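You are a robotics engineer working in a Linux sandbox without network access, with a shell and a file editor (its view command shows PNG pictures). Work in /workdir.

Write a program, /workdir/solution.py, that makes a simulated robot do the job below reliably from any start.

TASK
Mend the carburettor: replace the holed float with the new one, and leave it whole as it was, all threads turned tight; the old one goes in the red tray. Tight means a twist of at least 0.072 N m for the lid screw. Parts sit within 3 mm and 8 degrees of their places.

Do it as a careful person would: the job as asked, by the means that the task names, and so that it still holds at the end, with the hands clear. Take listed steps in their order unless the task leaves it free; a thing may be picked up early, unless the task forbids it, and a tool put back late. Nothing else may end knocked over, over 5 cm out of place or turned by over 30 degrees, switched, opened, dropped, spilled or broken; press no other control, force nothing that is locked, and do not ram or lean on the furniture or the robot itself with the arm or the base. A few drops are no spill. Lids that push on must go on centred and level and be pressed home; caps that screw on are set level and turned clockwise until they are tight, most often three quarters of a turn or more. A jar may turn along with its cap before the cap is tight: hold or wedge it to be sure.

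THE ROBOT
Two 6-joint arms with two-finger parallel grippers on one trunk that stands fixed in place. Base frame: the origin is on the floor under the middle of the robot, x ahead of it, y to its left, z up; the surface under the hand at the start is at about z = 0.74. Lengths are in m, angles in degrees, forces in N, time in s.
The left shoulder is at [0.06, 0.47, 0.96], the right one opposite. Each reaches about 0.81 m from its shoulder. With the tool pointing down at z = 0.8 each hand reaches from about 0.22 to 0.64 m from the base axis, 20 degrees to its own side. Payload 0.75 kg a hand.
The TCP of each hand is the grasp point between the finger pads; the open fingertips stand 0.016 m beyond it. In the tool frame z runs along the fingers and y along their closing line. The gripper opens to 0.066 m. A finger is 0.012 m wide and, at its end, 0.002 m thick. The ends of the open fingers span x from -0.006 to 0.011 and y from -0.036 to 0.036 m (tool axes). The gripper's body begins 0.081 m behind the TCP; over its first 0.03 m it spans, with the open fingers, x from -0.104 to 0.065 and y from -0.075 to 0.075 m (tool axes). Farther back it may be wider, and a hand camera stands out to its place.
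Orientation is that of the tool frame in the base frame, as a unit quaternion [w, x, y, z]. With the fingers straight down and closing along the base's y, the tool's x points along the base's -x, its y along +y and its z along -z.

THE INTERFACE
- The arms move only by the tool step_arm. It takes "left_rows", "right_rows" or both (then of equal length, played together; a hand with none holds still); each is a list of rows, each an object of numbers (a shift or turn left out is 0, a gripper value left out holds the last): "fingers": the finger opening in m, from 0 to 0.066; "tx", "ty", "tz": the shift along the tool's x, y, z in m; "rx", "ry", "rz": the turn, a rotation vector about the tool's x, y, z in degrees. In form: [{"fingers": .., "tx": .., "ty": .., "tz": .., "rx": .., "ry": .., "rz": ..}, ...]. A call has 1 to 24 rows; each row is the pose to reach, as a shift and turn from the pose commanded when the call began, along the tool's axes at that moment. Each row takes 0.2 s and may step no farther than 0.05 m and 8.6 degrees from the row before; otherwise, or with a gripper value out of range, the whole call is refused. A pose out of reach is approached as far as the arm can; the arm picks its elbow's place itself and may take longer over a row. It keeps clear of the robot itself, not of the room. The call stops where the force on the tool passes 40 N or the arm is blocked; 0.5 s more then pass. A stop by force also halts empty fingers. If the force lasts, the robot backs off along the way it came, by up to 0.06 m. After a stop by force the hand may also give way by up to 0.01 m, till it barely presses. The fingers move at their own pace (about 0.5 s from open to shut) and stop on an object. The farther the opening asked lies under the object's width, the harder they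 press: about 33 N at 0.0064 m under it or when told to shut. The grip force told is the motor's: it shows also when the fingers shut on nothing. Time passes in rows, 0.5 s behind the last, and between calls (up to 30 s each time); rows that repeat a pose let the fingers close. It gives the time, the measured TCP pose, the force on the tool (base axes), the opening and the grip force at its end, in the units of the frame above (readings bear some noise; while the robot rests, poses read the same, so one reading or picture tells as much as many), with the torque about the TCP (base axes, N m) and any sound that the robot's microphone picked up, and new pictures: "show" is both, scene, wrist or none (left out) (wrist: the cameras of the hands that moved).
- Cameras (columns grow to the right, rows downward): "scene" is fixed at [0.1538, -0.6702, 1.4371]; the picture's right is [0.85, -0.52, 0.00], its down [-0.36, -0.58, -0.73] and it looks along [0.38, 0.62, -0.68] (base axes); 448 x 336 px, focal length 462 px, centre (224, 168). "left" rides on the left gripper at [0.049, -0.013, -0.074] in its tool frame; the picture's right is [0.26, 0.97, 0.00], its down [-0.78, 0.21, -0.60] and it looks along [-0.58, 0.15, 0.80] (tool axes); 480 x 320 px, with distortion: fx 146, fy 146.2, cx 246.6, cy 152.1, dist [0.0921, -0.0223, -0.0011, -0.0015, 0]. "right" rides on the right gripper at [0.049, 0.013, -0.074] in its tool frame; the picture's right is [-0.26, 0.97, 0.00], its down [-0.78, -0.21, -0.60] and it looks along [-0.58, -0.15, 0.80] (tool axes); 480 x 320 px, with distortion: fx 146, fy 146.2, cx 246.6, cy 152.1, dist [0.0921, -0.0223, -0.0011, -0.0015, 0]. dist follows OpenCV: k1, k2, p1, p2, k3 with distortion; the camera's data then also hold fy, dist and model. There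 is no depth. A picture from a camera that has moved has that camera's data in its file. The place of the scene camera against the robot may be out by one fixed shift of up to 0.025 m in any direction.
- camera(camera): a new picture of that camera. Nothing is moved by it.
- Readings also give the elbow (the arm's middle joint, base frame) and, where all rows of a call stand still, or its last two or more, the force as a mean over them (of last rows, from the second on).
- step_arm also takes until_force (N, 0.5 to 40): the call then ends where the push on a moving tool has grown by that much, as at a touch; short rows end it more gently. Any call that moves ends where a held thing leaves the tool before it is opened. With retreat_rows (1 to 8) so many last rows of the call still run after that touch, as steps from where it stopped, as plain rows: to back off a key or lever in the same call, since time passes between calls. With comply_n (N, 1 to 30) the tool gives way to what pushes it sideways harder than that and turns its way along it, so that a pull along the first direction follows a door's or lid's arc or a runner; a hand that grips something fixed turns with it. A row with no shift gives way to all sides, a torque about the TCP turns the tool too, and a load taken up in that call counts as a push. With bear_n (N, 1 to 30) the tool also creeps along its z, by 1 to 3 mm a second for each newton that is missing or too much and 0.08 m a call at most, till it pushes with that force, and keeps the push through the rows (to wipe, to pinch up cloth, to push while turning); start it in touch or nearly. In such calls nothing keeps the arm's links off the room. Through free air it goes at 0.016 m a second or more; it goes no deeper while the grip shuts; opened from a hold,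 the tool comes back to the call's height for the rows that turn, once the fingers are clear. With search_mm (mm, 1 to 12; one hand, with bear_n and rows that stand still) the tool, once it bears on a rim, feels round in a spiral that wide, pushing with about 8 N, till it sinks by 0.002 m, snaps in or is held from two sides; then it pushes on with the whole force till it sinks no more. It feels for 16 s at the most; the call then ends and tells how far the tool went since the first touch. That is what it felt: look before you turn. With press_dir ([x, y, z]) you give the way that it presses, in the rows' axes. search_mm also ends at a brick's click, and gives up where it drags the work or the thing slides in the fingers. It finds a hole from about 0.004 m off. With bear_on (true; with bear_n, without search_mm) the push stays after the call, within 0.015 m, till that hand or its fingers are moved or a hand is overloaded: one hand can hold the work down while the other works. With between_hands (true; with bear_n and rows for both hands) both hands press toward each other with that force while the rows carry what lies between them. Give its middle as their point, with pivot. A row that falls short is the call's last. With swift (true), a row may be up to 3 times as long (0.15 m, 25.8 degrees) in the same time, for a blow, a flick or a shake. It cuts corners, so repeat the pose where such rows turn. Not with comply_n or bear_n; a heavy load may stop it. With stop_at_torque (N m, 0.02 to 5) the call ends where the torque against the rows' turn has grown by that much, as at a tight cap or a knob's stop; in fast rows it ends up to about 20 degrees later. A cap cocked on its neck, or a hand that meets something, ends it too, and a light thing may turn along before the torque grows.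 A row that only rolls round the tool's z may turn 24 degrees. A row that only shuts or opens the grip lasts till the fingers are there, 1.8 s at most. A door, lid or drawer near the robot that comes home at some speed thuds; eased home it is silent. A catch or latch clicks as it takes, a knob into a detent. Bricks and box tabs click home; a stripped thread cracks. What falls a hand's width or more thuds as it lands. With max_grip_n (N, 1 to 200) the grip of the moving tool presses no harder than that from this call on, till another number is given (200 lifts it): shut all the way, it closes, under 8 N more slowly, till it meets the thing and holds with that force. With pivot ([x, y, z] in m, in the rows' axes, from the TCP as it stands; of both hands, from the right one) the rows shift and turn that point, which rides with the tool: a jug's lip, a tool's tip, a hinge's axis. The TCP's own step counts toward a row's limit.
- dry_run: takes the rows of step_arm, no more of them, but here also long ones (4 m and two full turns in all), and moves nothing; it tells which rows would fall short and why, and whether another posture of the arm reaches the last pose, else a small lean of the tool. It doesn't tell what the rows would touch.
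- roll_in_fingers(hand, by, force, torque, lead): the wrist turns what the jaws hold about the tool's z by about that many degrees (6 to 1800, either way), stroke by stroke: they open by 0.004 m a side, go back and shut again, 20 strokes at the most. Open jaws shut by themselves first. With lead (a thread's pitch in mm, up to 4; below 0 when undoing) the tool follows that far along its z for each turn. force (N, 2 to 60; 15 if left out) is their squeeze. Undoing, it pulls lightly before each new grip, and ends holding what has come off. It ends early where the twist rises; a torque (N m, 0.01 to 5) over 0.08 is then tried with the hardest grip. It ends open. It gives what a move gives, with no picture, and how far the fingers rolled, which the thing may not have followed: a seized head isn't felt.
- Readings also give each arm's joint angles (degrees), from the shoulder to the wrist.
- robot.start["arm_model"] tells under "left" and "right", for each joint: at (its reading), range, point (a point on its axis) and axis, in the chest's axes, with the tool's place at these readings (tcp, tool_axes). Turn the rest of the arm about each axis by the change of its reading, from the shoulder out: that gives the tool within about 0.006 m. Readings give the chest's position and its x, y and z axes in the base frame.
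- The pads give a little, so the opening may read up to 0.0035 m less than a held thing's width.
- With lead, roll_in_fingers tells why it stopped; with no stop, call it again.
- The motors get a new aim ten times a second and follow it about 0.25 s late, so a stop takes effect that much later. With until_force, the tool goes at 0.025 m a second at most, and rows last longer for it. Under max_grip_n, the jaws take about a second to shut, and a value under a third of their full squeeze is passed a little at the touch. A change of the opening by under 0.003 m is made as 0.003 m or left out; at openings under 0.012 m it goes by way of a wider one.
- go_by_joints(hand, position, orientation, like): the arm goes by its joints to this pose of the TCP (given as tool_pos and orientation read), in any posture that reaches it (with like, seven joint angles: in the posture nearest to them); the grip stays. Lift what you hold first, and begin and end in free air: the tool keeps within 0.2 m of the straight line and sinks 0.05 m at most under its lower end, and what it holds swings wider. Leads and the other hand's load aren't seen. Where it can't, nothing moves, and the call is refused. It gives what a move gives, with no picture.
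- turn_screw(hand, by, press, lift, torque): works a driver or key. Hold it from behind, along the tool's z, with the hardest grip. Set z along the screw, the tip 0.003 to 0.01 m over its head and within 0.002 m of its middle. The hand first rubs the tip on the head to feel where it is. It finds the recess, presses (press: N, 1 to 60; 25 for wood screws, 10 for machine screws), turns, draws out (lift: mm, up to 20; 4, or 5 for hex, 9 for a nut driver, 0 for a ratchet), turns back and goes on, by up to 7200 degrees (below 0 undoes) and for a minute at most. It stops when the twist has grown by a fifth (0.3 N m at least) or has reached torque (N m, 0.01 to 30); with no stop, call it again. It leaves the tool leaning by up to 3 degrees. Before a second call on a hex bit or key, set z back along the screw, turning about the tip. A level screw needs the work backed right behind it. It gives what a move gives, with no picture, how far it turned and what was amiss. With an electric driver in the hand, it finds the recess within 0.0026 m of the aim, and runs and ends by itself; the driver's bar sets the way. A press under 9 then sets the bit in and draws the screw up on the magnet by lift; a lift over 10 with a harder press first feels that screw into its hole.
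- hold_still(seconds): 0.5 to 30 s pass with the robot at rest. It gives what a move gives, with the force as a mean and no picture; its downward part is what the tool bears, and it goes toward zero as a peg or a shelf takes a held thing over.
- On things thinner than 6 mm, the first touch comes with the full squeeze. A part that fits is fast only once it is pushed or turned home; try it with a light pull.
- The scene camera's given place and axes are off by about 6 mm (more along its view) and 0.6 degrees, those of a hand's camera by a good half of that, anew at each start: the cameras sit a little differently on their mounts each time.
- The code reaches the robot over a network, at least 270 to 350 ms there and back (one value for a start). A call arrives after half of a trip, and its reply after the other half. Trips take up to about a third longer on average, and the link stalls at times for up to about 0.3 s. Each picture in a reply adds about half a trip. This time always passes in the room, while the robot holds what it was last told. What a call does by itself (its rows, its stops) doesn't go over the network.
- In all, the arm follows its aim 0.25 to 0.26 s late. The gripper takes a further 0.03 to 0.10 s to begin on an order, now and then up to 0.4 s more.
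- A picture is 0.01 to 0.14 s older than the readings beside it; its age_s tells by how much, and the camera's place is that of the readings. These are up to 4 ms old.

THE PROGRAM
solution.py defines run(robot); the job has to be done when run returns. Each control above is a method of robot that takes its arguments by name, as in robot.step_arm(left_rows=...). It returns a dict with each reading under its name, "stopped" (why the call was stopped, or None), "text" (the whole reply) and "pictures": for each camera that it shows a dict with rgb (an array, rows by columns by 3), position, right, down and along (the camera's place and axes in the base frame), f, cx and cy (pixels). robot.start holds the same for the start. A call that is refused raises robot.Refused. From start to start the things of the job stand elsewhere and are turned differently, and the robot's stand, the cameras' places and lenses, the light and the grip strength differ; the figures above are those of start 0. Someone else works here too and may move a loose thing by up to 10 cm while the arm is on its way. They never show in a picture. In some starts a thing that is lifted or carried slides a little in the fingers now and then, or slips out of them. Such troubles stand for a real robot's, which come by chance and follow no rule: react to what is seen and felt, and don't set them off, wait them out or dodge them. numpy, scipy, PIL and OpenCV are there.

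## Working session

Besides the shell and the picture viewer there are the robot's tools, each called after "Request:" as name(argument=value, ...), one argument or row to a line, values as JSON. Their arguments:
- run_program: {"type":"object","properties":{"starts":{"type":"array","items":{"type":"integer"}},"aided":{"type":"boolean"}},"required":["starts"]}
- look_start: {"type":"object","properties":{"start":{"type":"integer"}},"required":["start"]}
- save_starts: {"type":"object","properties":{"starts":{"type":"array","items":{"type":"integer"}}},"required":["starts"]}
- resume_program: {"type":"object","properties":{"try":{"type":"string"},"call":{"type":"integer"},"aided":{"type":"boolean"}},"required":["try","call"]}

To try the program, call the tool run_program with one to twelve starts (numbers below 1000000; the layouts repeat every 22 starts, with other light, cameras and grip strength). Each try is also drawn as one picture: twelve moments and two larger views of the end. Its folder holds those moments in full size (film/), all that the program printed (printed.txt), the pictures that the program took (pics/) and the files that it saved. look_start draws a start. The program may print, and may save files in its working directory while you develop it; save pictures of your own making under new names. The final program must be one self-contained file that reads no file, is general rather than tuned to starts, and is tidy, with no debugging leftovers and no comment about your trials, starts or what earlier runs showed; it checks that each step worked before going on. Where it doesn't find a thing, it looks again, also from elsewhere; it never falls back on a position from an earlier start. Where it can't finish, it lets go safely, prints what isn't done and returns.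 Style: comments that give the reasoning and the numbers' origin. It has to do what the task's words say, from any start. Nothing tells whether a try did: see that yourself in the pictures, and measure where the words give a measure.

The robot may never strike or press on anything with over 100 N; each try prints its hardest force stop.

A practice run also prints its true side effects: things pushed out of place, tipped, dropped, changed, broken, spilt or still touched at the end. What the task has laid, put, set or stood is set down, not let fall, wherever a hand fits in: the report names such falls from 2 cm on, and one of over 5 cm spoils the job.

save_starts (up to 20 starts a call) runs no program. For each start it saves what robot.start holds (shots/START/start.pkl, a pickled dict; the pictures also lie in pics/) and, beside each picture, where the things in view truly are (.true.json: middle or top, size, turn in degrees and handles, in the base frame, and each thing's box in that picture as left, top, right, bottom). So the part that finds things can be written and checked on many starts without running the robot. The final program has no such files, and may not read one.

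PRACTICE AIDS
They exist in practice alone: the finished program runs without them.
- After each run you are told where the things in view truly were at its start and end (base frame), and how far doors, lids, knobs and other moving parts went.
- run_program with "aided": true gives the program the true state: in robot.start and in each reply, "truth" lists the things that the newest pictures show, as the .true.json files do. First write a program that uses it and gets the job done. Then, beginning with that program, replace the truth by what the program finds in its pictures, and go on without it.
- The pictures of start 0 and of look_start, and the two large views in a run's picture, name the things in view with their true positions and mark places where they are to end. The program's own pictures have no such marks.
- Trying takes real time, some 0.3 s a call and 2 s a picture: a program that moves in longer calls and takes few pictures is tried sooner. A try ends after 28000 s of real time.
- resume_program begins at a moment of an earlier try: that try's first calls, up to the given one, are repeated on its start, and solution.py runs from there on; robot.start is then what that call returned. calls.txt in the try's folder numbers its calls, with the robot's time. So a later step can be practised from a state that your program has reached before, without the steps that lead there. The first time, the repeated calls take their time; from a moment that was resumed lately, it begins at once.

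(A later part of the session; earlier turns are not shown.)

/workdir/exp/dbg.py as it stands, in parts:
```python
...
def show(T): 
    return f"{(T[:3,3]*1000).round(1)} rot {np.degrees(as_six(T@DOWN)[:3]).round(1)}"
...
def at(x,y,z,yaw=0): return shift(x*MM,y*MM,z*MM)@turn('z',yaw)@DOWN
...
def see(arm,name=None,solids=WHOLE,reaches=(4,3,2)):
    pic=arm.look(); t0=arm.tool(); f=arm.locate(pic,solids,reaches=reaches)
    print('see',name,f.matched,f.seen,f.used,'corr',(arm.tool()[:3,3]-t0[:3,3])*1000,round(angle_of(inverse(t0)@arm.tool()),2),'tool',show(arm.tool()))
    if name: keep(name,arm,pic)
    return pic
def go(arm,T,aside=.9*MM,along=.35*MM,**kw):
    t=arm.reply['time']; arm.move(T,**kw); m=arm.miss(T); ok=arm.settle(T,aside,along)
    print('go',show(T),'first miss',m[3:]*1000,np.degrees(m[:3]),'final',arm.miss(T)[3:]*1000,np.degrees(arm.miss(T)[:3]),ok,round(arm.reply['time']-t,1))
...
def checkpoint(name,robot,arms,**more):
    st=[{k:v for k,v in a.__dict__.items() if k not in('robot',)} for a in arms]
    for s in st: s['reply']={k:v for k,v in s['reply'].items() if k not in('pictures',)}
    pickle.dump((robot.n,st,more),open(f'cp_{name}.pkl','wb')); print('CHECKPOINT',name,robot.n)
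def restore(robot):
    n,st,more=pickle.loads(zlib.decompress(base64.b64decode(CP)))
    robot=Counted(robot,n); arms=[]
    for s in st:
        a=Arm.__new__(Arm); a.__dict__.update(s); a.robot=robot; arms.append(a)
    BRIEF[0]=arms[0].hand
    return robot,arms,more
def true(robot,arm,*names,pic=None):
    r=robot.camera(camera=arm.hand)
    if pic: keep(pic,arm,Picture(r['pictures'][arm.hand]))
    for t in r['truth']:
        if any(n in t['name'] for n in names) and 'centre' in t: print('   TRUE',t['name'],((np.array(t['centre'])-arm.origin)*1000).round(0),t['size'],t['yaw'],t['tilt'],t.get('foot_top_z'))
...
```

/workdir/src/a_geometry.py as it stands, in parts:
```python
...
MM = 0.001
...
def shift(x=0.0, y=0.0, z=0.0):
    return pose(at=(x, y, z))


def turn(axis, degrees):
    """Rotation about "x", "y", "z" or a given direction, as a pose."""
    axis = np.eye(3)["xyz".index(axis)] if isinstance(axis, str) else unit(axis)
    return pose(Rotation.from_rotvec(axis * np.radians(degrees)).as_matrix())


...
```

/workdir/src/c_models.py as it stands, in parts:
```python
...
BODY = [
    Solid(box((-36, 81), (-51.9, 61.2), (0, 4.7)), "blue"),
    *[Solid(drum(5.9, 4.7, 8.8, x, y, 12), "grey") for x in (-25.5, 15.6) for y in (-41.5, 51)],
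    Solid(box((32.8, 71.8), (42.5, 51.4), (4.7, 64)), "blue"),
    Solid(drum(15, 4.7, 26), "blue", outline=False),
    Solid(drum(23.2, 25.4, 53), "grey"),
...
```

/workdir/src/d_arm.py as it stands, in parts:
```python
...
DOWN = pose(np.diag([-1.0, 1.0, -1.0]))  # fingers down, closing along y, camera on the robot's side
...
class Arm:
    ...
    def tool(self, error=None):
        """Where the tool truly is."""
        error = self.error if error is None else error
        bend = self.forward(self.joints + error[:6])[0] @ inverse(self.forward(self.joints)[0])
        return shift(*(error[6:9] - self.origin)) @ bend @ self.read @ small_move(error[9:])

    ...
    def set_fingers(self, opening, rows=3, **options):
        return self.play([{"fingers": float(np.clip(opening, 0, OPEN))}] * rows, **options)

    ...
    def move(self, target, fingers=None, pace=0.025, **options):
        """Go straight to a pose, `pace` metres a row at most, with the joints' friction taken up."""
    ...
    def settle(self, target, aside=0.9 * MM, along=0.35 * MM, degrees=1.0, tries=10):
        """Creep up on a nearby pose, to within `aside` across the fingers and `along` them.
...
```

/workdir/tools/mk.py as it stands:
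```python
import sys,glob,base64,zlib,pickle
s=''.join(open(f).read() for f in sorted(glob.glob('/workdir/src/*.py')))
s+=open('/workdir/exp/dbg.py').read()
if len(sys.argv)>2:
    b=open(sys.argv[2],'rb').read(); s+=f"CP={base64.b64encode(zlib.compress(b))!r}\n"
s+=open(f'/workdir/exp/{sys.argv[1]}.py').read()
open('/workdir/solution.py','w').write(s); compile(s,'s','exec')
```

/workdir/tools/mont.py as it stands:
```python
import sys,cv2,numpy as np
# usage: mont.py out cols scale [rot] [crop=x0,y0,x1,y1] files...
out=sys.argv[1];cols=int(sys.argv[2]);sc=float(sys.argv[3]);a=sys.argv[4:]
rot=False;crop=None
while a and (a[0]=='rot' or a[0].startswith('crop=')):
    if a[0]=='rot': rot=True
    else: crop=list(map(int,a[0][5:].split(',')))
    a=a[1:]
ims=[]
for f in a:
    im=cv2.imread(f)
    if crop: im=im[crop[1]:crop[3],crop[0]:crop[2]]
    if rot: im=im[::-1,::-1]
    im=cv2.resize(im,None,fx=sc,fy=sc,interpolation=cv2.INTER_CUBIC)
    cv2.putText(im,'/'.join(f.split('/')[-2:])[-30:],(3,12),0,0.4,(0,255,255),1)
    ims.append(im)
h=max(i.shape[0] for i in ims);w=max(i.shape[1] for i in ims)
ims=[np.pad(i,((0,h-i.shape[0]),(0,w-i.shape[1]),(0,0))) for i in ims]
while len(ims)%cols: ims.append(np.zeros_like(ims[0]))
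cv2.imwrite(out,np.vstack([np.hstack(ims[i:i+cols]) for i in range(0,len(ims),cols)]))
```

View /workdir/start0/pics/000_scene.png

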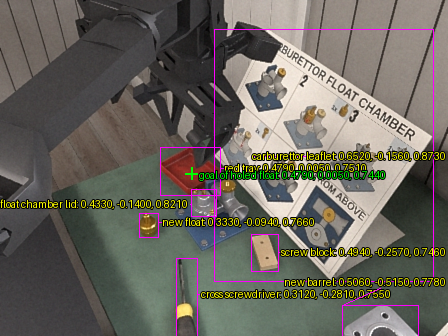

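```bash
cd /workdir && cat exp/e14.py exp/e13.py; ls runs/017_start0 runs/016_start0; cat runs/017_start0/printed.txt | cut -c1-250; python tools/mont.py view/m.png 3 1 runs/017_start0/{h0,h1,h2,o0,o2,o4,n0,n2,n4,n6,n7,n8}.png
```

```text
def run(robot):
    robot,(A,B),_=restore(robot)
    P=np.array([3,0,14])*MM; S=np.array([0,31*MM])
    T=lambda z,yaw=-80: at(0,31,z,yaw)@shift(x=-3*MM)
    A.move(T(130),fingers=.016); go(A,T(100),2*MM,2*MM); see(A); go(A,T(88)); see(A)
    for k in range(10):
        A.swivel(P,S,-122-yaw_of(A.tool()@DOWN),.014); A.settle(T(88,-122),1.2*MM,1*MM)
        r=A.swivel(P,S,84,0,max_grip_n=20); print(A.opening,show(A.tool()),tyaw(robot,A,1))
    A.set_fingers(.014,1); A.move(T(135,-38)); A.move(at(0,0,135,90),fingers=.034); see(A,'e0')
    checkpoint('free',robot,[A,B])
    L=lambda z,x=0,y=0: at(x,y,z,90)@shift(x=-2*MM)
    go(A,L(110)); see(A,'e1'); go(A,L(92)); see(A,'e2')
    A.set_fingers(0,2,max_grip_n=200); print(A.opening,A.force,show(A.tool())); see(A,'e3'); true(robot,A,'lid')
    for z in (97,104,115,135,160):
        A.move(L(z),pace=.005); print(A.opening,A.force,show(A.tool())); true(robot,A,'lid','float',pic=f'f{z}')
    checkpoint('lifted',robot,[A,B])
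    A.move(L(160,-70,0)); true(robot,A,'lid','float',pic='g0')
    cv2.imwrite('scene.png',robot.camera(camera='scene')['pictures']['scene']['rgb'][:,:,::-1])
def run(robot):
    robot,(A,B),_=restore(robot)
    P=np.array([3,0,14])*MM; S=np.array([0,-31*MM])
    def ready(yaw):
        T=at(0,-31,86.6,yaw)@shift(x=-3*MM)
        y=yaw_of(A.tool()@DOWN)
        A.swivel(P,S,yaw-y+.01,.014); ok=A.settle(T,1*MM,.35*MM)
        if not ok: print('unsettled',show(A.tool()))
    def go1(deg,grip,pace,look=True,**o):
        y0=yaw_of(A.tool()@DOWN)
        r=A.swivel(P,S,deg,0,pace=pace,max_grip_n=grip,**o)
        if look or 'sound' in r['text']: print(deg,pace,'w',A.opening,A.grip,'z',round(A.tool()[2,3]*1000,1),r['time'],r.get('sound'),tyaw(robot,A))
        return r['stopped']
    for k in range(12): ready(125); go1(-70,200,3.5,k%3==2)
    for k in range(12): ready(130); go1(-80,200,20,k%4==3)
    for k in range(8): ready(110); go1(-20,200,1,k%4==3)
    for k in range(4): ready(50); go1(70,200,7)
runs/016_start0:
calls.txt
cp_free.pkl
cp_lifted.pkl
e0.pkl
e0.png
e1.pkl
e1.png
e2.pkl
e2.png
e3.pkl
e3.png
f104.pkl
f104.png
f115.pkl
f115.png
f135.pkl
f135.png
f160.pkl
f160.png
f97.pkl
f97.png
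film
film.png
g0.pkl
g0.png
pics
printed.txt
scene.png
solution.py

runs/017_start0:
calls.txt
cp_down.pkl
film
film.png
h0.pkl
h0.png
h1.pkl
h1.png
h2.pkl
h2.png
n0.pkl
n0.png
n1.pkl
n1.png
n2.pkl
n2.png
n3.pkl
n3.png
n4.pkl
n4.png
n5.pkl
n5.png
n6.pkl
n6.png
n7.pkl
n7.png
n8.pkl
n8.png
o0.pkl
o0.png
o1.pkl
o1.png
o2.pkl
o2.png
o3.pkl
o3.png
o4.pkl
o4.png
o5.pkl
o5.png
pics
printed.txt
solution.py
[0.9 0.9 1.9] [-149.9  -17.2   40.8] rot [ 0.  -0.1 90.1]
[ 0.6 -0.4  3.7] [-150.5  -19.1   30.8] rot [ 0.  -0.2 90.1] stopped in row 9 (right hand): the force on the tool changed by as much as was asked; the commanded pose now lies on the row's line, as far along as the tool got
   TRUE float chamber lid [-151.  -17.   21.] [0.076, 0.047, 0.042] -90.0 0 [0.74, 0.782]
   TRUE lid screw [-151.   15.    8.] [0.009, 0.009, 0.015] 177.0 0 [0.74, 0.755]
   TRUE lid screw [-151.  -48.    8.] [0.009, 0.009, 0.015] -100.0 0 [0.74, 0.755]
   TRUE float chamber lid [-151.  -17.   21.] [0.076, 0.047, 0.042] -90.0 0 [0.74, 0.782]
   TRUE lid screw [-151.   15.    8.] [0.009, 0.009, 0.015] 177.0 0 [0.74, 0.755]
   TRUE lid screw [-151.  -48.    8.] [0.009, 0.009, 0.015] -100.0 0 [0.74, 0.755]
   TRUE float chamber lid [-151.  -17.   21.] [0.076, 0.047, 0.042] -90.0 0 [0.74, 0.782]
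   TRUE lid screw [-151.   15.    8.] [0.009, 0.009, 0.015] 177.0 0 [0.74, 0.755]
   TRUE lid screw [-151.  -48.    8.] [0.009, 0.009, 0.015] -100.0 0 [0.74, 0.755]
   TRUE float chamber lid [-151.  -17.   21.] [0.076, 0.047, 0.042] -90.0 0 [0.74, 0.782]
   TRUE lid screw [-151.   15.    8.] [0.009, 0.009, 0.015] 177.0 0 [0.74, 0.755]
   TRUE lid screw [-151.  -48.    8.] [0.009, 0.009, 0.015] -100.0 0 [0.74, 0.755]
CHECKPOINT down 276
see o0 195 199 True corr [-0.23 -0.19 -0.86] 0.15 tool [ -0.4   2.6 133.5] rot [ 0.4 -0.8 89.8]
see o1 192 198 True corr [-0.31  0.09 -0.36] 0.06 tool [ -0.1   0.6 114.2] rot [ 0.   0.  45.6]
see o2 187 195 True corr [-0.26 -0.41 -0.08] 0.04 tool [  0.5  -0.6 110.8] rot [-0.1  0.3 -0.3]
see o3 171 187 True corr [-0.22  0.27  0.02] 0.04 tool [ -0.4   1.2 116.1] rot [ -0.1  -0.  -59.8]
see o4 193 200 True corr [ 0.36  0.08 -0.21] 0.07 tool [  0.5  31.5 112.8] rot [-0.  -0.2 90. ]
see o5 140 151 True corr [-0.63 -0.01 -0.2 ] 0.18 tool [-10.8 -29.7 111.7] rot [ -0.   -0.1 120.4]
see n0 152 156 True corr [-0.29  1.88  0.79] 0.27 tool [-100.8   47.5  131.1] rot [ -0.3  -0.  120.6]
see n1 43 47 True corr [-0.36  0.91  0.13] 0.16 tool [-99.9  45.3  89.8] rot [ -0.1  -0.1 169.4]
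see n2 149 164 True corr [-0.79 -0.2   0.22] 0.37 tool [-102.7   44.9   72.6] rot [  0.5   0.3 121. ]
see n3 111 140 True corr [-0.    0.43  0.19] 0.2 tool [-100.1   46.    73.3] rot [-0.6  0.4 59.7]
see n4 132 164 True corr [0.38 0.91 0.15] 0.24 tool [-125.1   46.4   73.3] rot [-0.3  0.1  0. ]
see n5 41 68 True corr [ 0.24 -0.14  0.11] 0.11 tool [-99.9  44.8  74.9] rot [ -0.2  -0.  -60.1]
see n6 144 184 True corr [-0.09  0.37  0.24] 0.3 tool [-101.    25.4   74.3] rot [-0.1  0.1 90.5]
see n7 142 180 True corr [-0.33  0.32  0.11] 0.21 tool [-100.4   46.5   56.4] rot [ 0.  -0.  90.9]
see n8 209 247 True corr [0.21 0.24 0.68] 0.15 tool [-98.8  45.  118.9] rot [-0.1 -0.2 89.3]
Traceback (most recent call last):
  File "solution.py", line 782, in run
    A.move(at(x,y,z,yaw)); see(A,f'n{k}',BODY)
    ~~~~~~^^^^^^^^^^^^^^^
  File "solution.py", line 622, in move
    raise Failure(f"the {self.hand} hand cannot reach that far")
<run_path>.Failure: the right hand cannot reach that far
```

View /workdir/view/m.png

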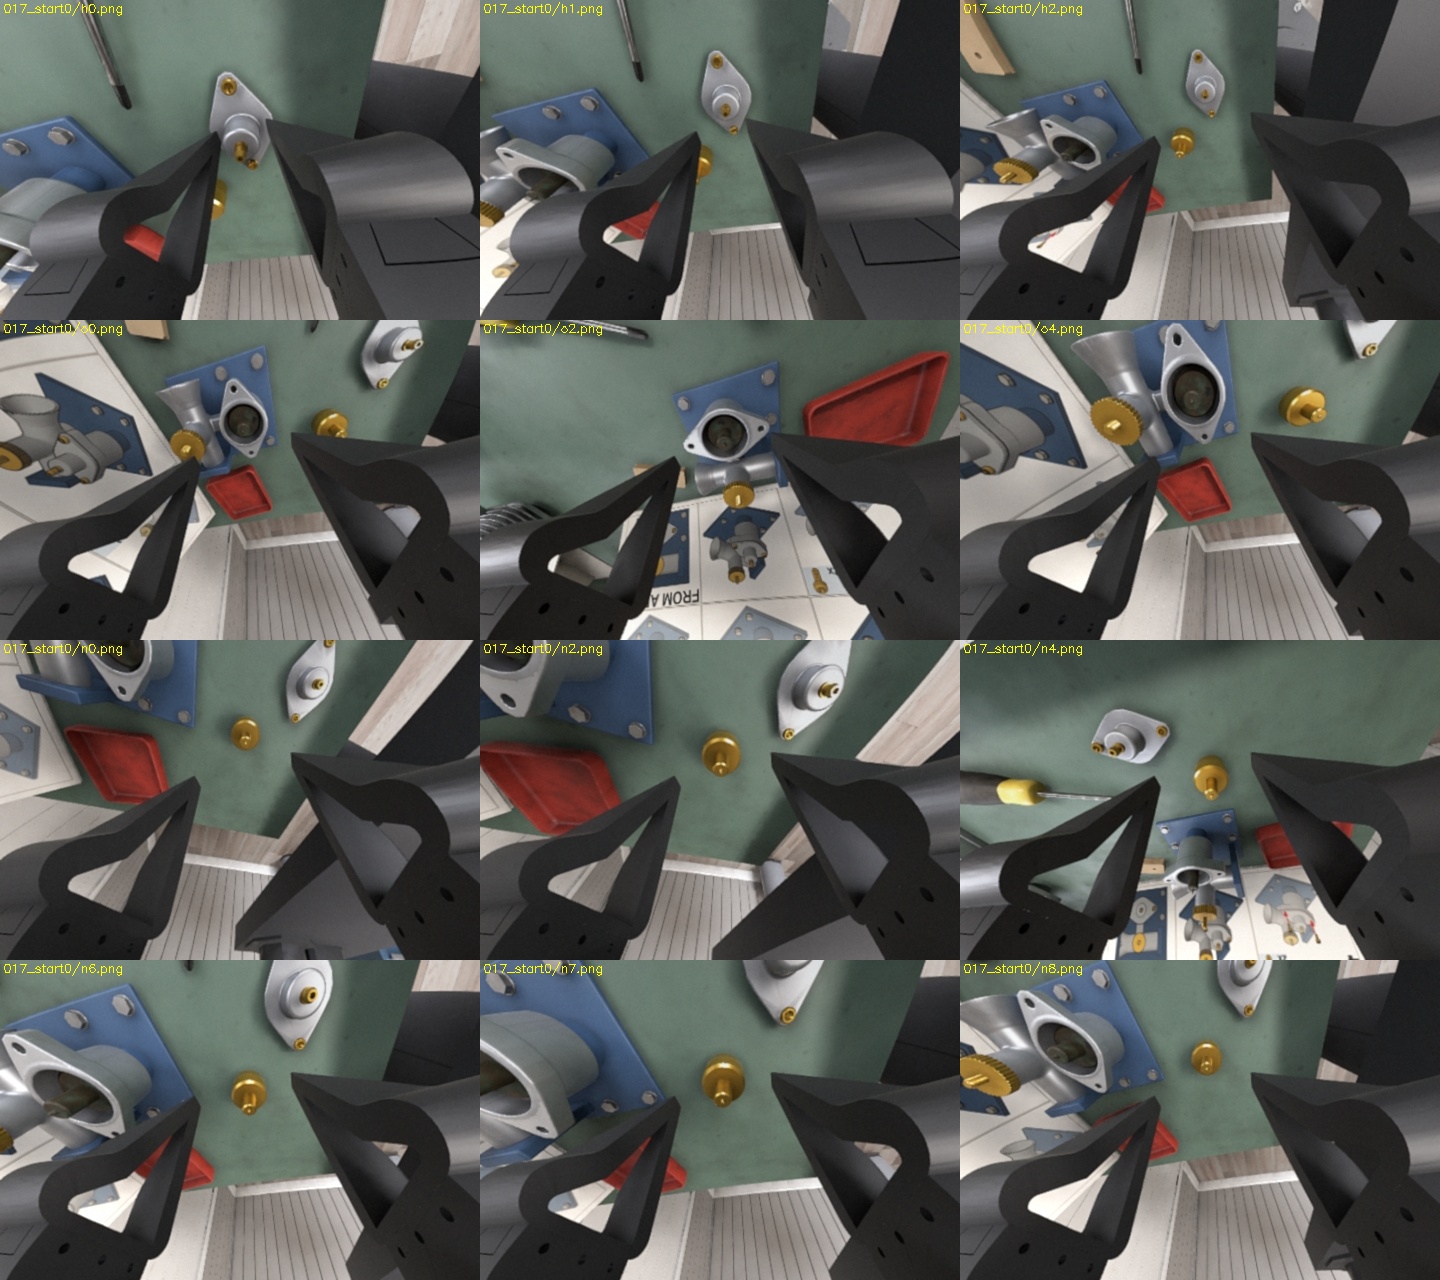

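```bash
cd /workdir && cat > exp/e16.py <<'E'
def run(robot):
    robot,(A,B),_=restore(robot)
    F=lambda x,y,z,yaw: at(x,y,z,yaw)@shift(x=-2*MM)
    A.move(F(0,0,130,45),fingers=.024); see(A,'a0',BODY); go(A,F(0,0,100,45)); see(A,'a1',BODY)
    r=A.move(F(0,0,78,45),pace=.004,until_force=8); print(r['stopped']); see(A,'a2',BODY)
    A.set_fingers(0,2,max_grip_n=200); print(A.opening,A.grip,A.force,show(A.tool())); true(robot,A,'float',pic='a3')
    for z in (100,125,140):
        A.move(F(0,0,z,45),pace=.008); print(A.opening,A.force,show(A.tool())); true(robot,A,'float',pic=f'b{z}')
    A.move(F(-10,80,140,45)); true(robot,A,'float','tray',pic='b1')
    A.move(F(30,130,120,45)); true(robot,A,'float','tray',pic='b2')
    A.move(F(30,130,70,45)); true(robot,A,'float','tray',pic='b3')
    r=A.move(F(30,130,45,45),pace=.002,until_force=5); print(r['stopped'],show(A.tool())); true(robot,A,'float',pic='b4')
    A.set_fingers(.024,2); A.move(F(30,130,85,45)); true(robot,A,'float',pic='b5')
    A.move(F(10,100,130,45),fingers=.066); true(robot,A,'float',pic='b6')
    A.move(F(0,0,130,45)); see(A,'b7',BODY)
    A.move(F(-100,46,110,45),fingers=.03); see(A,'c0',BODY); go(A,F(-100,46,80,45)); see(A,'c1',BODY); go(A,F(-100,46,49,45))
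    A.set_fingers(0,2,max_grip_n=200); print(A.opening,A.grip,A.force,show(A.tool())); true(robot,A,'float',pic='c2')
    A.move(F(-100,46,80,45)); true(robot,A,'float',pic='c3')
    A.move(F(-100,46,135,45)); true(robot,A,'float',pic='c4')
    A.move(F(0,0,135,45)); see(A,'c5',BODY); go(A,F(0,0,120,45)); see(A,'c6',BODY);true(robot,A,'float'); go(A,F(0,0,118,45))
    checkpoint('over',robot,[A,B])
    r=A.move(F(0,0,100,45),pace=.002,until_force=5); print(r['stopped'],show(A.tool())); see(A,'c7',BODY); true(robot,A,'float')
    r=A.move(F(0,0,70,45),pace=.002,until_force=5); print(r['stopped'],show(A.tool())); see(A,'c8',BODY); true(robot,A,'float')
    A.set_fingers(.022,2); A.move(F(0,0,115,45)); see(A,'c9',BODY); true(robot,A,'float')
    checkpoint('swapped',robot,[A,B])
    L=lambda z,x=0,y=0: at(x,y,z,90)@shift(x=-2*MM)
    A.move(L(130,-151,-17),fingers=.04); see(A,'d0',BODY); A.move(L(60,-151,-17)); see(A,'d1',BODY); go(A,L(32,-151,-17))
    A.set_fingers(0,2,max_grip_n=200); print(A.opening,A.grip,A.force,show(A.tool())); true(robot,A,'lid',pic='d2')
    A.move(L(60,-151,-17)); true(robot,A,'lid',pic='d3'); A.move(L(135,-151,-17)); true(robot,A,'lid',pic='d4')
    A.move(L(135)); see(A,'d5',BODY); go(A,L(120)); see(A,'d6',BODY); true(robot,A,'lid')
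    checkpoint('lidover',robot,[A,B])
    go(A,L(105)); see(A,'d7',BODY); true(robot,A,'lid')
    r=A.move(L(85),pace=.002,until_force=6); print(r['stopped'],show(A.tool())); see(A,'d8',BODY); true(robot,A,'lid')
    A.set_fingers(.034,2); true(robot,A,'lid'); A.move(L(125)); see(A,'d9'); true(robot,A,'lid')
    checkpoint('lidon',robot,[A,B])
E
python tools/mk.py e16 runs/017_start0/cp_down.pkl
```

```text
(no output)
```

Request:
resume_program(
  try="017_start0",
  call=276,
  aided=true,
)

```text
start 0: the program crashed; ended at 549 s after 21 calls; force stops 0; side effects: cb float old is still touched; picture: runs/018_start0/film.png
truly, at the start (base frame, m): new float middle [0.333, -0.094, 0.766], turned -22.0 degrees; float chamber lid middle [0.433, -0.14, 0.821], turned -90.0 degrees; lid screw middle [0.433, -0.171, 0.806], turned -90.0 degrees; red tray top [0.479, 0.005, 0.744], turned -81.0 degrees; red tray middle [0.479, 0.005, 0.751], turned 99.0 degrees; cross screwdriver middle [0.312, -0.281, 0.755], turned 67.0 degrees; screw block middle [0.494, -0.257, 0.746], turned -110.0 degrees; carburettor leaflet middle [0.652, -0.156, 0.873], turned -89.0 degrees; finned head middle [0.348, -0.5, 0.755], turned -90.0 degrees; new barrel middle [0.506, -0.515, 0.778], turned -90.0 degrees
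truly, at the end (base frame, m): new float middle [0.333, -0.094, 0.766], turned -22.0 degrees; float chamber lid middle [0.282, -0.157, 0.761], turned -90.0 degrees; holed float middle [0.424, -0.061, 0.858], turned -90.0 degrees; red tray top [0.479, 0.005, 0.744], turned -81.0 degrees; red tray middle [0.479, 0.005, 0.751], turned 99.0 degrees; carburettor leaflet middle [0.652, -0.156, 0.873], turned -89.0 degrees; screw block middle [0.494, -0.257, 0.746], turned -110.0 degrees; cross screwdriver middle [0.312, -0.281, 0.755], turned 67.0 degrees
 [ 0.7 -0.1 45. ]
go [  1.4   1.4 100. ] rot [ 0.  0. 45.] first miss [2.1  0.02 2.57] [ 0.07  0.28 -0.31] final [ 0.31 -0.07  0.24] [0.14 0.07 0.05] True 8.5
see a1 162 166 True corr [-0.08  0.19 -0.35] 0.03 tool [ 1.5  1.9 99.9] rot [ 0.2  0.  45.1]
None
see a2 159 169 True corr [-0.77  0.03 -0.52] 0.18 tool [ 0.1  1.7 78.7] rot [ 0.1  0.3 44.8]
0.0102 32.3 [ 0.64 -0.07  2.75] [-0.5  1.3 78.2] rot [-0.1  0.3 45.2]
   TRUE new float [-100.   46.   26.] [0.034, 0.034, 0.053] -22.0 0 [0.74, 0.793]
   TRUE float chamber lid [-151.  -17.   21.] [0.076, 0.047, 0.042] -90.0 0 [0.74, 0.782]
   TRUE holed float [-1.  1. 56.] [0.034, 0.034, 0.053] -90.0 1 [0.769, 0.822]
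0.0102 [-0.1 -1.3 -4.1] [ 0.6  2.1 98.6] rot [ 0.   0.  44.9]
   TRUE new float [-100.   46.   26.] [0.034, 0.034, 0.053] -22.0 0 [0.74, 0.793]
   TRUE float chamber lid [-151.  -17.   21.] [0.076, 0.047, 0.042] -90.0 0 [0.74, 0.782]
   TRUE holed float [ 0.  1. 76.] [0.034, 0.034, 0.053] -90.0 0 [0.79, 0.843]
0.0102 [-1.   1.4 -4.2] [  2.5   1.2 125.4] rot [ 0.  -0.1 44.9]
   TRUE new float [-100.   46.   26.] [0.034, 0.034, 0.053] -22.0 0 [0.74, 0.793]
   TRUE float chamber lid [-151.  -17.   21.] [0.076, 0.047, 0.042] -90.0 0 [0.74, 0.782]
   TRUE holed float [  2.   0. 102.] [0.034, 0.034, 0.053] -90.0 0 [0.816, 0.869]
0.0102 [-0.4 -0.6 -4. ] [  2.2   1.8 141.9] rot [ 0.3 -0.2 44.8]
   TRUE new float [-100.   46.   26.] [0.034, 0.034, 0.053] -22.0 0 [0.74, 0.793]
   TRUE float chamber lid [-151.  -17.   21.] [0.076, 0.047, 0.042] -90.0 0 [0.74, 0.782]
   TRUE holed float [  1.   1. 119.] [0.034, 0.034, 0.053] -90.0 1 [0.833, 0.886]
   TRUE new float [-100.   46.   26.] [0.034, 0.034, 0.053] -22.0 0 [0.74, 0.793]
   TRUE float chamber lid [-151.  -17.   21.] [0.076, 0.047, 0.042] -90.0 0 [0.74, 0.782]
   TRUE holed float [ -9.  79. 118.] [0.034, 0.034, 0.053] -90.0 0 [0.831, 0.885]
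   TRUE red tray [ 46. 145.  11.] [0.11, 0.09, 0.022] 99.0 0 [0.74, 0.762]
Traceback (most recent call last):
  File "solution.py", line 779, in run
    A.move(F(30,130,120,45)); true(robot,A,'float','tray',pic='b2')
    ~~~~~~^^^^^^^^^^^^^^^^^^
  File "solution.py", line 622, in move
    raise Failure(f"the {self.hand} hand cannot reach that far")
<run_path>.Failure: the right hand cannot reach that far
```

```bash
cd /workdir && python - <<'E'
s=open('exp/e16.py').read()
s=s.replace("F=lambda x,y,z,yaw: at(x,y,z,yaw)@shift(x=-2*MM)","lean=[16]\n    F=lambda x,y,z,yaw: shift(x*MM,y*MM,(z-9)*MM)@turn('z',yaw)@turn('y',-lean[0])@DOWN@shift(x=-2*MM,z=-9*MM)")
s=s.replace("A.move(F(0,0,130,45)); see(A,'b7',BODY)","A.move(F(0,0,130,45)); see(A,'b7',BODY); lean[0]=0")
s=s.replace("F(30,130,120,45)","F(30,130,130,45)")
open('exp/e16.py','w').write(s)
E
python tools/mk.py e16 runs/017_start0/cp_down.pkl
```

```text
(no output)
```

Request:
resume_program(
  try="017_start0",
  call=276,
  aided=true,
)

```text
start 0: the program ran to its end; ended at 677 s after 123 calls; force stops 0; side effects: cb screw1 on the floor; picture: runs/019_start0/film.png
truly, at the start (base frame, m): new float middle [0.333, -0.094, 0.766], turned -22.0 degrees; float chamber lid middle [0.433, -0.14, 0.821], turned -90.0 degrees; lid screw middle [0.433, -0.171, 0.806], turned -90.0 degrees; red tray top [0.479, 0.005, 0.744], turned -81.0 degrees; red tray middle [0.479, 0.005, 0.751], turned 99.0 degrees; cross screwdriver middle [0.312, -0.281, 0.755], turned 67.0 degrees; screw block middle [0.494, -0.257, 0.746], turned -110.0 degrees; carburettor leaflet middle [0.652, -0.156, 0.873], turned -89.0 degrees; finned head middle [0.348, -0.5, 0.755], turned -90.0 degrees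; new barrel middle [0.506, -0.515, 0.778], turned -90.0 degrees
truly, at the end (base frame, m): new float middle [0.433, -0.14, 0.795], turned -23.0 degrees; float chamber lid middle [0.433, -0.14, 0.821], turned -91.0 degrees; lid screw middle [0.433, -0.109, 0.81], turned 176.0 degrees; holed float middle [0.463, -0.011, 0.77], turned -90.0 degrees; red tray top [0.479, 0.005, 0.744], turned -81.0 degrees; screw block middle [0.494, -0.257, 0.746], turned -110.0 degrees; red tray middle [0.479, 0.005, 0.751], turned 99.0 degrees; carburettor leaflet middle [0.652, -0.156, 0.873], turned -89.0 degrees; cross screwdriver middle [0.312, -0.281, 0.755], turned 67.0 degrees; new barrel middle [0.506, -0.515, 0.778], turned -90.0 degrees
0.74, 0.755]
   TRUE float chamber lid [-151.  -16.   51.] [0.076, 0.047, 0.042] -90.0 0 [0.77, 0.812]
   TRUE lid screw [-151.   16.   36.] [0.009, 0.009, 0.015] 177.0 0 [0.769, 0.784]
   TRUE lid screw [-151.  -46.   36.] [0.009, 0.009, 0.015] -100.0 0 [0.769, 0.784]
   TRUE float chamber lid [-151.  -17.  125.] [0.076, 0.047, 0.042] -90.0 0 [0.844, 0.886]
   TRUE lid screw [-151.   14.  111.] [0.009, 0.009, 0.015] 177.0 0 [0.843, 0.858]
   TRUE lid screw [-151.  -48.  111.] [0.009, 0.009, 0.015] -100.0 0 [0.843, 0.858]
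see d5 134 171 True corr [-0.15 -0.24 -0.43] 0.12 tool [ -1.    2.8 134.9] rot [ 0.5 -0.2 90. ]
go [  0.   2. 120.] rot [ 0.  0. 90.] first miss [ 0.41 -0.03  0.57] [0.18 0.01 0.12] final [ 0.17  0.2  -0.34] [ 0.11 -0.12 -0.04] True 13.1
see d6 135 164 True corr [ 0.25 -0.08 -0.1 ] 0.17 tool [  0.4   2.1 119.6] rot [ 0.1  0.  89.9]
   TRUE float chamber lid [  1.   0. 109.] [0.076, 0.047, 0.042] -90.0 0 [0.828, 0.87]
   TRUE lid screw [ 1. 32. 95.] [0.009, 0.009, 0.015] 176.0 0 [0.827, 0.842]
   TRUE lid screw [  1. -30.  95.] [0.009, 0.009, 0.015] -100.0 0 [0.827, 0.842]
CHECKPOINT lidover 383
go [  0.   2. 105.] rot [ 0.  0. 90.] first miss [ 0.75  0.01 -2.3 ] [ 0.21 -0.06 -0.03] final [0.06 0.29 0.23] [-0.16 -0.21 -0.42] True 8.6
see d7 143 167 True corr [-0.2  -0.12 -0.01] 0.07 tool [  0.1   1.9 105.2] rot [-0.2  0.  89.6]
   TRUE float chamber lid [ 0.  0. 95.] [0.076, 0.047, 0.042] -90.0 0 [0.813, 0.856]
   TRUE lid screw [ 1. 32. 80.] [0.009, 0.009, 0.015] 176.0 0 [0.812, 0.827]
   TRUE lid screw [  0. -30.  80.] [0.009, 0.009, 0.015] -101.0 0 [0.813, 0.828]
stopped in row 12 (right hand): the force on the tool changed by as much as was asked; the commanded pose now lies on the row's line, as far along as the tool got [ 0.3  4.1 94.4] rot [ 0.  -0.5 89.7]
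see d8 151 176 True corr [-0.07  0.21  0.07] 0.08 tool [ 0.2  4.3 94.4] rot [ 0.1 -0.4 89.8]
   TRUE float chamber lid [ 0.  2. 85.] [0.076, 0.047, 0.042] -91.0 7 [0.8, 0.851]
   TRUE lid screw [ 0. 31. 70.] [0.009, 0.009, 0.015] 176.0 0 [0.803, 0.818]
   TRUE float chamber lid [ 0.  0. 81.] [0.076, 0.047, 0.042] -91.0 0 [0.8, 0.842]
   TRUE lid screw [ 0. 31. 70.] [0.009, 0.009, 0.015] 176.0 0 [0.803, 0.818]
see d9 171 192 True corr [ 0.25 -0.21 -0.01] 0.1 tool [  1.4   3.9 132.1] rot [-0.3 -0.9 90.1]
   TRUE float chamber lid [ 0.  0. 81.] [0.076, 0.047, 0.042] -91.0 0 [0.8, 0.842]
   TRUE lid screw [ 0. 31. 70.] [0.009, 0.009, 0.015] 176.0 0 [0.803, 0.818]
CHECKPOINT lidon 399
```

```bash
cd /workdir && grep -v "new float \[-100\|lid \[-151.  -17.   21" runs/019_start0/printed.txt | cut -c1-220; cat runs/019_start0/calls.txt | tail -22 | cut -c1-250; python tools/mont.py view/m.png 3 1 runs/019_start0/{b140,b3,b5,c4,c6,c8,d2,d4,d6,d7,d8,d9}.png
```

```text
see a0 177 180 True corr [-0.05  0.32 -0.29] 0.11 tool [ -0.8   2.2 134.3] rot [  6.7 -15.5  45. ]
go [ -0.4  -0.4 100.2] rot [  6.3 -15.2  44.7] first miss [ 1.01 -0.82  0.9 ] [ 0.25  0.31 -0.37] final [-0.44  0.18  0.28] [-0.04 -0.26  0.1 ] True 12.1
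see a1 185 196 True corr [-0.33  0.25  0.01] 0.09 tool [ -1.   -0.6 100.4] rot [  6.1 -14.9  44.9]
None
see a2 191 219 True corr [-0.3   0.19 -0.26] 0.23 tool [ 0.2  0.1 76.6] rot [  6.3 -14.9  44.5]
0.0102 33.4 [1.13 1.83 3.81] [ 0.2  0.3 76.4] rot [  6.4 -15.   44.5]
   TRUE holed float [ 0.  0. 56.] [0.034, 0.034, 0.053] -90.0 0 [0.769, 0.822]
0.0102 [ 0.1 -1.4 -4. ] [-1.5 -1.  97.5] rot [  6.  -14.9  44.8]
   TRUE holed float [-2. -1. 77.] [0.034, 0.034, 0.053] -90.0 0 [0.791, 0.844]
0.0102 [ 0.   1.  -3.8] [  0.8  -0.9 126.6] rot [  6.4 -15.4  44.4]
   TRUE holed float [  1.  -1. 106.] [0.034, 0.034, 0.053] -90.0 0 [0.819, 0.872]
0.0102 [ 0.2 -1.2 -3.8] [ -0.6  -0.3 141.3] rot [  6.3 -15.3  44.6]
   TRUE holed float [ -1.  -1. 121.] [0.034, 0.034, 0.053] -90.0 0 [0.834, 0.887]
   TRUE holed float [ -9.  80. 122.] [0.034, 0.034, 0.053] -90.0 1 [0.835, 0.888]
   TRUE red tray [ 46. 145.  11.] [0.11, 0.09, 0.022] 99.0 0 [0.74, 0.762]
   TRUE holed float [ 31. 129. 111.] [0.034, 0.034, 0.053] -90.0 0 [0.824, 0.877]
   TRUE red tray [ 46. 145.  11.] [0.11, 0.09, 0.022] 99.0 0 [0.74, 0.762]
   TRUE holed float [ 32. 130.  50.] [0.034, 0.034, 0.053] -90.0 0 [0.764, 0.817]
   TRUE red tray [ 46. 145.  11.] [0.11, 0.09, 0.022] 99.0 0 [0.74, 0.762]
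stopped in row 13 (right hand): the force on the tool changed by as much as was asked; the commanded pose now lies on the row's line, as far along as the tool got [ 29.4 129.7  50.7] rot [  6.2 -14.9  44.5]
   TRUE holed float [ 30. 129.  31.] [0.034, 0.034, 0.053] -90.0 0 [0.744, 0.797]
   TRUE holed float [ 30. 129.  30.] [0.034, 0.034, 0.053] -90.0 0 [0.744, 0.797]
   TRUE holed float [ 30. 129.  30.] [0.034, 0.034, 0.053] -90.0 0 [0.744, 0.797]
see b7 192 196 True corr [-0.06 -0.08 -0.1 ] 0.08 tool [ -0.3  -1.1 137.4] rot [  7.  -15.8  44.2]
see c0 90 97 True corr [0.31 1.49 0.18] 0.23 tool [-96.3  47.1 117.9] rot [ 0.1 -1.  45.9]
go [-98.6  47.4  80. ] rot [ 0.  0. 45.] first miss [-1.12  0.19 -0.81] [ 0.03 -0.08 -0.21] final [-0.1  -0.02 -0.07] [ 0.05 -0.09 -0.35] True 3.5
see c1 51 60 True corr [0.26 0.37 0.01] 0.11 tool [-98.4  47.7  79.9] rot [ 0.1  0.1 44.7]
go [-98.6  47.4  49. ] rot [ 0.  0. 45.] first miss [ 0.23  0.67 -0.73] [ 0.01 -0.1  -0.26] final [-0.54 -0.28  0.01] [ 0.19 -0.49  0.2 ] True 8.6
0.0102 32.5 [-0.88 -0.74 -0.71] [-99.9  46.6  48.9] rot [-0.1  0.7 45.2]
   TRUE new float [-102.   46.   27.] [0.034, 0.034, 0.053] -22.0 1 [0.74, 0.793]
   TRUE holed float [ 30. 129.  30.] [0.034, 0.034, 0.053] -90.0 0 [0.744, 0.797]
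   TRUE new float [-98.  48.  60.] [0.034, 0.034, 0.053] -22.0 1 [0.773, 0.827]
   TRUE holed float [ 30. 129.  30.] [0.034, 0.034, 0.053] -90.0 0 [0.744, 0.797]
   TRUE holed float [ 30. 129.  30.] [0.034, 0.034, 0.053] -90.0 0 [0.744, 0.797]
see c5 123 134 True corr [ 0.04  0.   -0.33] 0.11 tool [  2.2   0.4 137.3] rot [ 0.3 -0.5 44.4]
go [  1.4   1.4 120. ] rot [ 0.  0. 45.] first miss [-0.    1.33 -0.32] [ 0.24 -0.24 -0.13] final [-0.28  0.1   0.18] [ 0.16 -0.33  0.04] True 13.3
see c6 131 141 True corr [ 1.    1.46 -0.26] 0.54 tool [  2.3   2.6 119.9] rot [ 0.3 -0.1 45. ]
   TRUE new float [ 1.  1. 97.] [0.034, 0.034, 0.053] -23.0 1 [0.811, 0.864]
   TRUE holed float [ 30. 129.  30.] [0.034, 0.034, 0.053] -90.0 0 [0.744, 0.797]
go [  1.4   1.4 118. ] rot [ 0.  0. 45.] first miss [ 0.56 -2.91 -1.14] [ 0.32  0.15 -0.05] final [-0.66 -0.24  0.1 ] [ 0.06 -0.16 -0.16] True 4.9
CHECKPOINT over 347
None [  2.1   1.3 102.6] rot [ 0.1 -0.4 45.4]
see c7 142 144 True corr [-0.82 -0.4  -0.2 ] 0.27 tool [  1.3   0.9 102.4] rot [-0.  -0.1 45.4]
   TRUE new float [ 0. -1. 80.] [0.034, 0.034, 0.053] -23.0 0 [0.793, 0.846]
   TRUE holed float [ 30. 129.  30.] [0.034, 0.034, 0.053] -90.0 0 [0.744, 0.797]
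stopped in row 18 (right hand): the force on the tool changed by as much as was asked; the commanded pose now lies on the row's line, as far along as the tool got [ 2.9  1.7 78.4] rot [ 0.  -0.3 45.3]
see c8 153 157 True corr [-0.37  0.12 -0.04] 0.11 tool [ 2.5  1.8 78.3] rot [-0.  -0.2 45.3]
   TRUE new float [ 1.  0. 55.] [0.034, 0.034, 0.053] -23.0 0 [0.769, 0.822]
   TRUE holed float [ 30. 129.  30.] [0.034, 0.034, 0.053] -90.0 0 [0.744, 0.797]
see c9 158 161 True corr [ 0.23 -0.05 -0.21] 0.13 tool [  2.7   2.5 120.4] rot [ 0.1 -0.5 45.1]
   TRUE new float [ 1.  0. 55.] [0.034, 0.034, 0.053] -23.0 0 [0.769, 0.822]
   TRUE holed float [ 30. 129.  30.] [0.034, 0.034, 0.053] -90.0 0 [0.744, 0.797]
CHECKPOINT swapped 357
see d0 107 118 True corr [-0.46  0.86  0.28] 0.26 tool [-148.4  -13.   137.4] rot [-0.3 -1.7 90.2]
see d1 110 115 True corr [-1.    0.53 -1.22] 0.35 tool [-149.8  -12.7   62.9] rot [ 0.1 -0.8 90. ]
go [-151.  -15.   32.] rot [ 0.  0. 90.] first miss [0.85 0.39 1.72] [-0.27  0.48  0.09] final [-0.44 -0.41 -0.29] [0.05 0.16 0.08] True 3.5
0.0224 32.7 [-0.98 -1.35  1.26] [-151.6  -16.    30.9] rot [ 0.   0.2 90.1]
   TRUE lid screw [-151.   15.    8.] [0.009, 0.009, 0.015] 177.0 0 [0.74, 0.755]
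   TRUE lid screw [-151.  -48.    8.] [0.009, 0.009, 0.015] -100.0 0 [0.74, 0.755]
   TRUE float chamber lid [-151.  -16.   51.] [0.076, 0.047, 0.042] -90.0 0 [0.77, 0.812]
   TRUE lid screw [-151.   16.   36.] [0.009, 0.009, 0.015] 177.0 0 [0.769, 0.784]
   TRUE lid screw [-151.  -46.   36.] [0.009, 0.009, 0.015] -100.0 0 [0.769, 0.784]
   TRUE float chamber lid [-151.  -17.  125.] [0.076, 0.047, 0.042] -90.0 0 [0.844, 0.886]
   TRUE lid screw [-151.   14.  111.] [0.009, 0.009, 0.015] 177.0 0 [0.843, 0.858]
   TRUE lid screw [-151.  -48.  111.] [0.009, 0.009, 0.015] -100.0 0 [0.843, 0.858]
see d5 134 171 True corr [-0.15 -0.24 -0.43] 0.12 tool [ -1.    2.8 134.9] rot [ 0.5 -0.2 90. ]
go [  0.   2. 120.] rot [ 0.  0. 90.] first miss [ 0.41 -0.03  0.57] [0.18 0.01 0.12] final [ 0.17  0.2  -0.34] [ 0.11 -0.12 -0.04] True 13.1
see d6 135 164 True corr [ 0.25 -0.08 -0.1 ] 0.17 tool [  0.4   2.1 119.6] rot [ 0.1  0.  89.9]
   TRUE float chamber lid [  1.   0. 109.] [0.076, 0.047, 0.042] -90.0 0 [0.828, 0.87]
   TRUE lid screw [ 1. 32. 95.] [0.009, 0.009, 0.015] 176.0 0 [0.827, 0.842]
   TRUE lid screw [  1. -30.  95.] [0.009, 0.009, 0.015] -100.0 0 [0.827, 0.842]
CHECKPOINT lidover 383
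go [  0.   2. 105.] rot [ 0.  0. 90.] first miss [ 0.75  0.01 -2.3 ] [ 0.21 -0.06 -0.03] final [0.06 0.29 0.23] [-0.16 -0.21 -0.42] True 8.6
see d7 143 167 True corr [-0.2  -0.12 -0.01] 0.07 tool [  0.1   1.9 105.2] rot [-0.2  0.  89.6]
   TRUE float chamber lid [ 0.  0. 95.] [0.076, 0.047, 0.042] -90.0 0 [0.813, 0.856]
   TRUE lid screw [ 1. 32. 80.] [0.009, 0.009, 0.015] 176.0 0 [0.812, 0.827]
   TRUE lid screw [  0. -30.  80.] [0.009, 0.009, 0.015] -101.0 0 [0.813, 0.828]
stopped in row 12 (right hand): the force on the tool changed by as much as was asked; the commanded pose now lies on the row's line, as far along as the tool got [ 0.3  4.1 94.4] rot [ 0.  -0.5 89.7]
see d8 151 176 True corr [-0.07  0.21  0.07] 0.08 tool [ 0.2  4.3 94.4] rot [ 0.1 -0.4 89.8]
   TRUE float chamber lid [ 0.  2. 85.] [0.076, 0.047, 0.042] -91.0 7 [0.8, 0.851]
   TRUE lid screw [ 0. 31. 70.] [0.009, 0.009, 0.015] 176.0 0 [0.803, 0.818]
   TRUE float chamber lid [ 0.  0. 81.] [0.076, 0.047, 0.042] -91.0 0 [0.8, 0.842]
   TRUE lid screw [ 0. 31. 70.] [0.009, 0.009, 0.015] 176.0 0 [0.803, 0.818]
see d9 171 192 True corr [ 0.25 -0.21 -0.01] 0.1 tool [  1.4   3.9 132.1] rot [-0.3 -0.9 90.1]
   TRUE float chamber lid [ 0.  0. 81.] [0.076, 0.047, 0.042] -91.0 0 [0.8, 0.842]
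   TRUE lid screw [ 0. 31. 70.] [0.009, 0.009, 0.015] 176.0 0 [0.803, 0.818]
CHECKPOINT lidon 399
378 655.2 s step_arm
379 656.4 s step_arm
380 657.6 s step_arm
381 658.9 s step_arm
382 659.2 s camera
383 659.7 s camera
384 661.4 s step_arm
385 662.6 s step_arm
386 663.9 s step_arm
387 665.1 s step_arm
388 666.3 s step_arm
389 667.5 s step_arm
390 667.8 s camera
391 668.3 s camera
392 671.6 s step_arm
393 671.9 s camera
394 672.4 s camera
395 674.0 s step_arm
396 674.3 s camera
397 676.2 s step_arm
398 676.5 s camera
399 677.1 s camera
```

View /workdir/view/m.png

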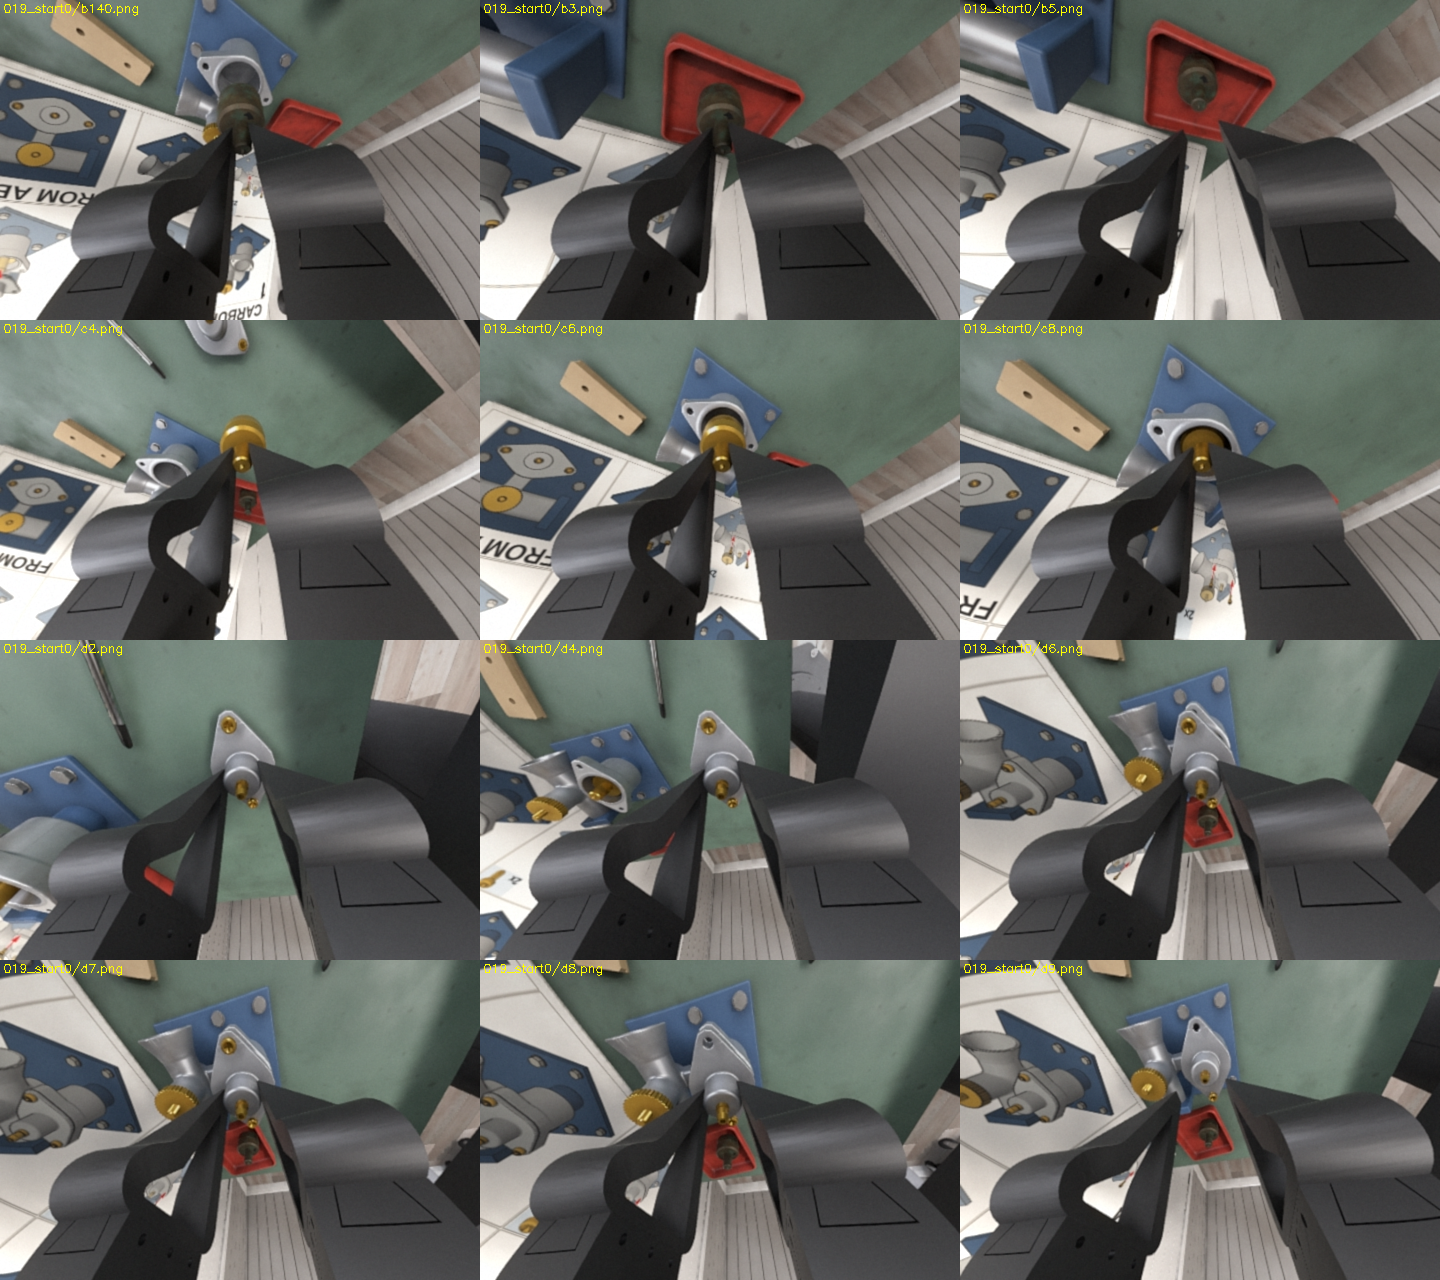

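```bash
cd /workdir && cat > exp/e17.py <<'E'
def run(robot):
    robot,(A,B),_=restore(robot)
    L=lambda z,x=0,y=0: at(x,y,z,90)@shift(x=-2*MM)
    go(A,L(105)); see(A,None,BODY); go(A,L(100),.5*MM); true(robot,A,'lid')
    for z in (98,97,96,95,94,93,92,91,90):
        A.settle(L(z),.6*MM,.3*MM); print(z,show(A.tool()),A.force,A.reply.get('sound')); true(robot,A,'lid',pic=f'z{z}')
    A.set_fingers(.034,2); true(robot,A,'lid'); A.move(L(125)); see(A,'d9'); true(robot,A,'lid')
    checkpoint('lidon',robot,[A,B])
E
python tools/mk.py e17 runs/019_start0/cp_lidover.pkl
```

```text
(no output)
```

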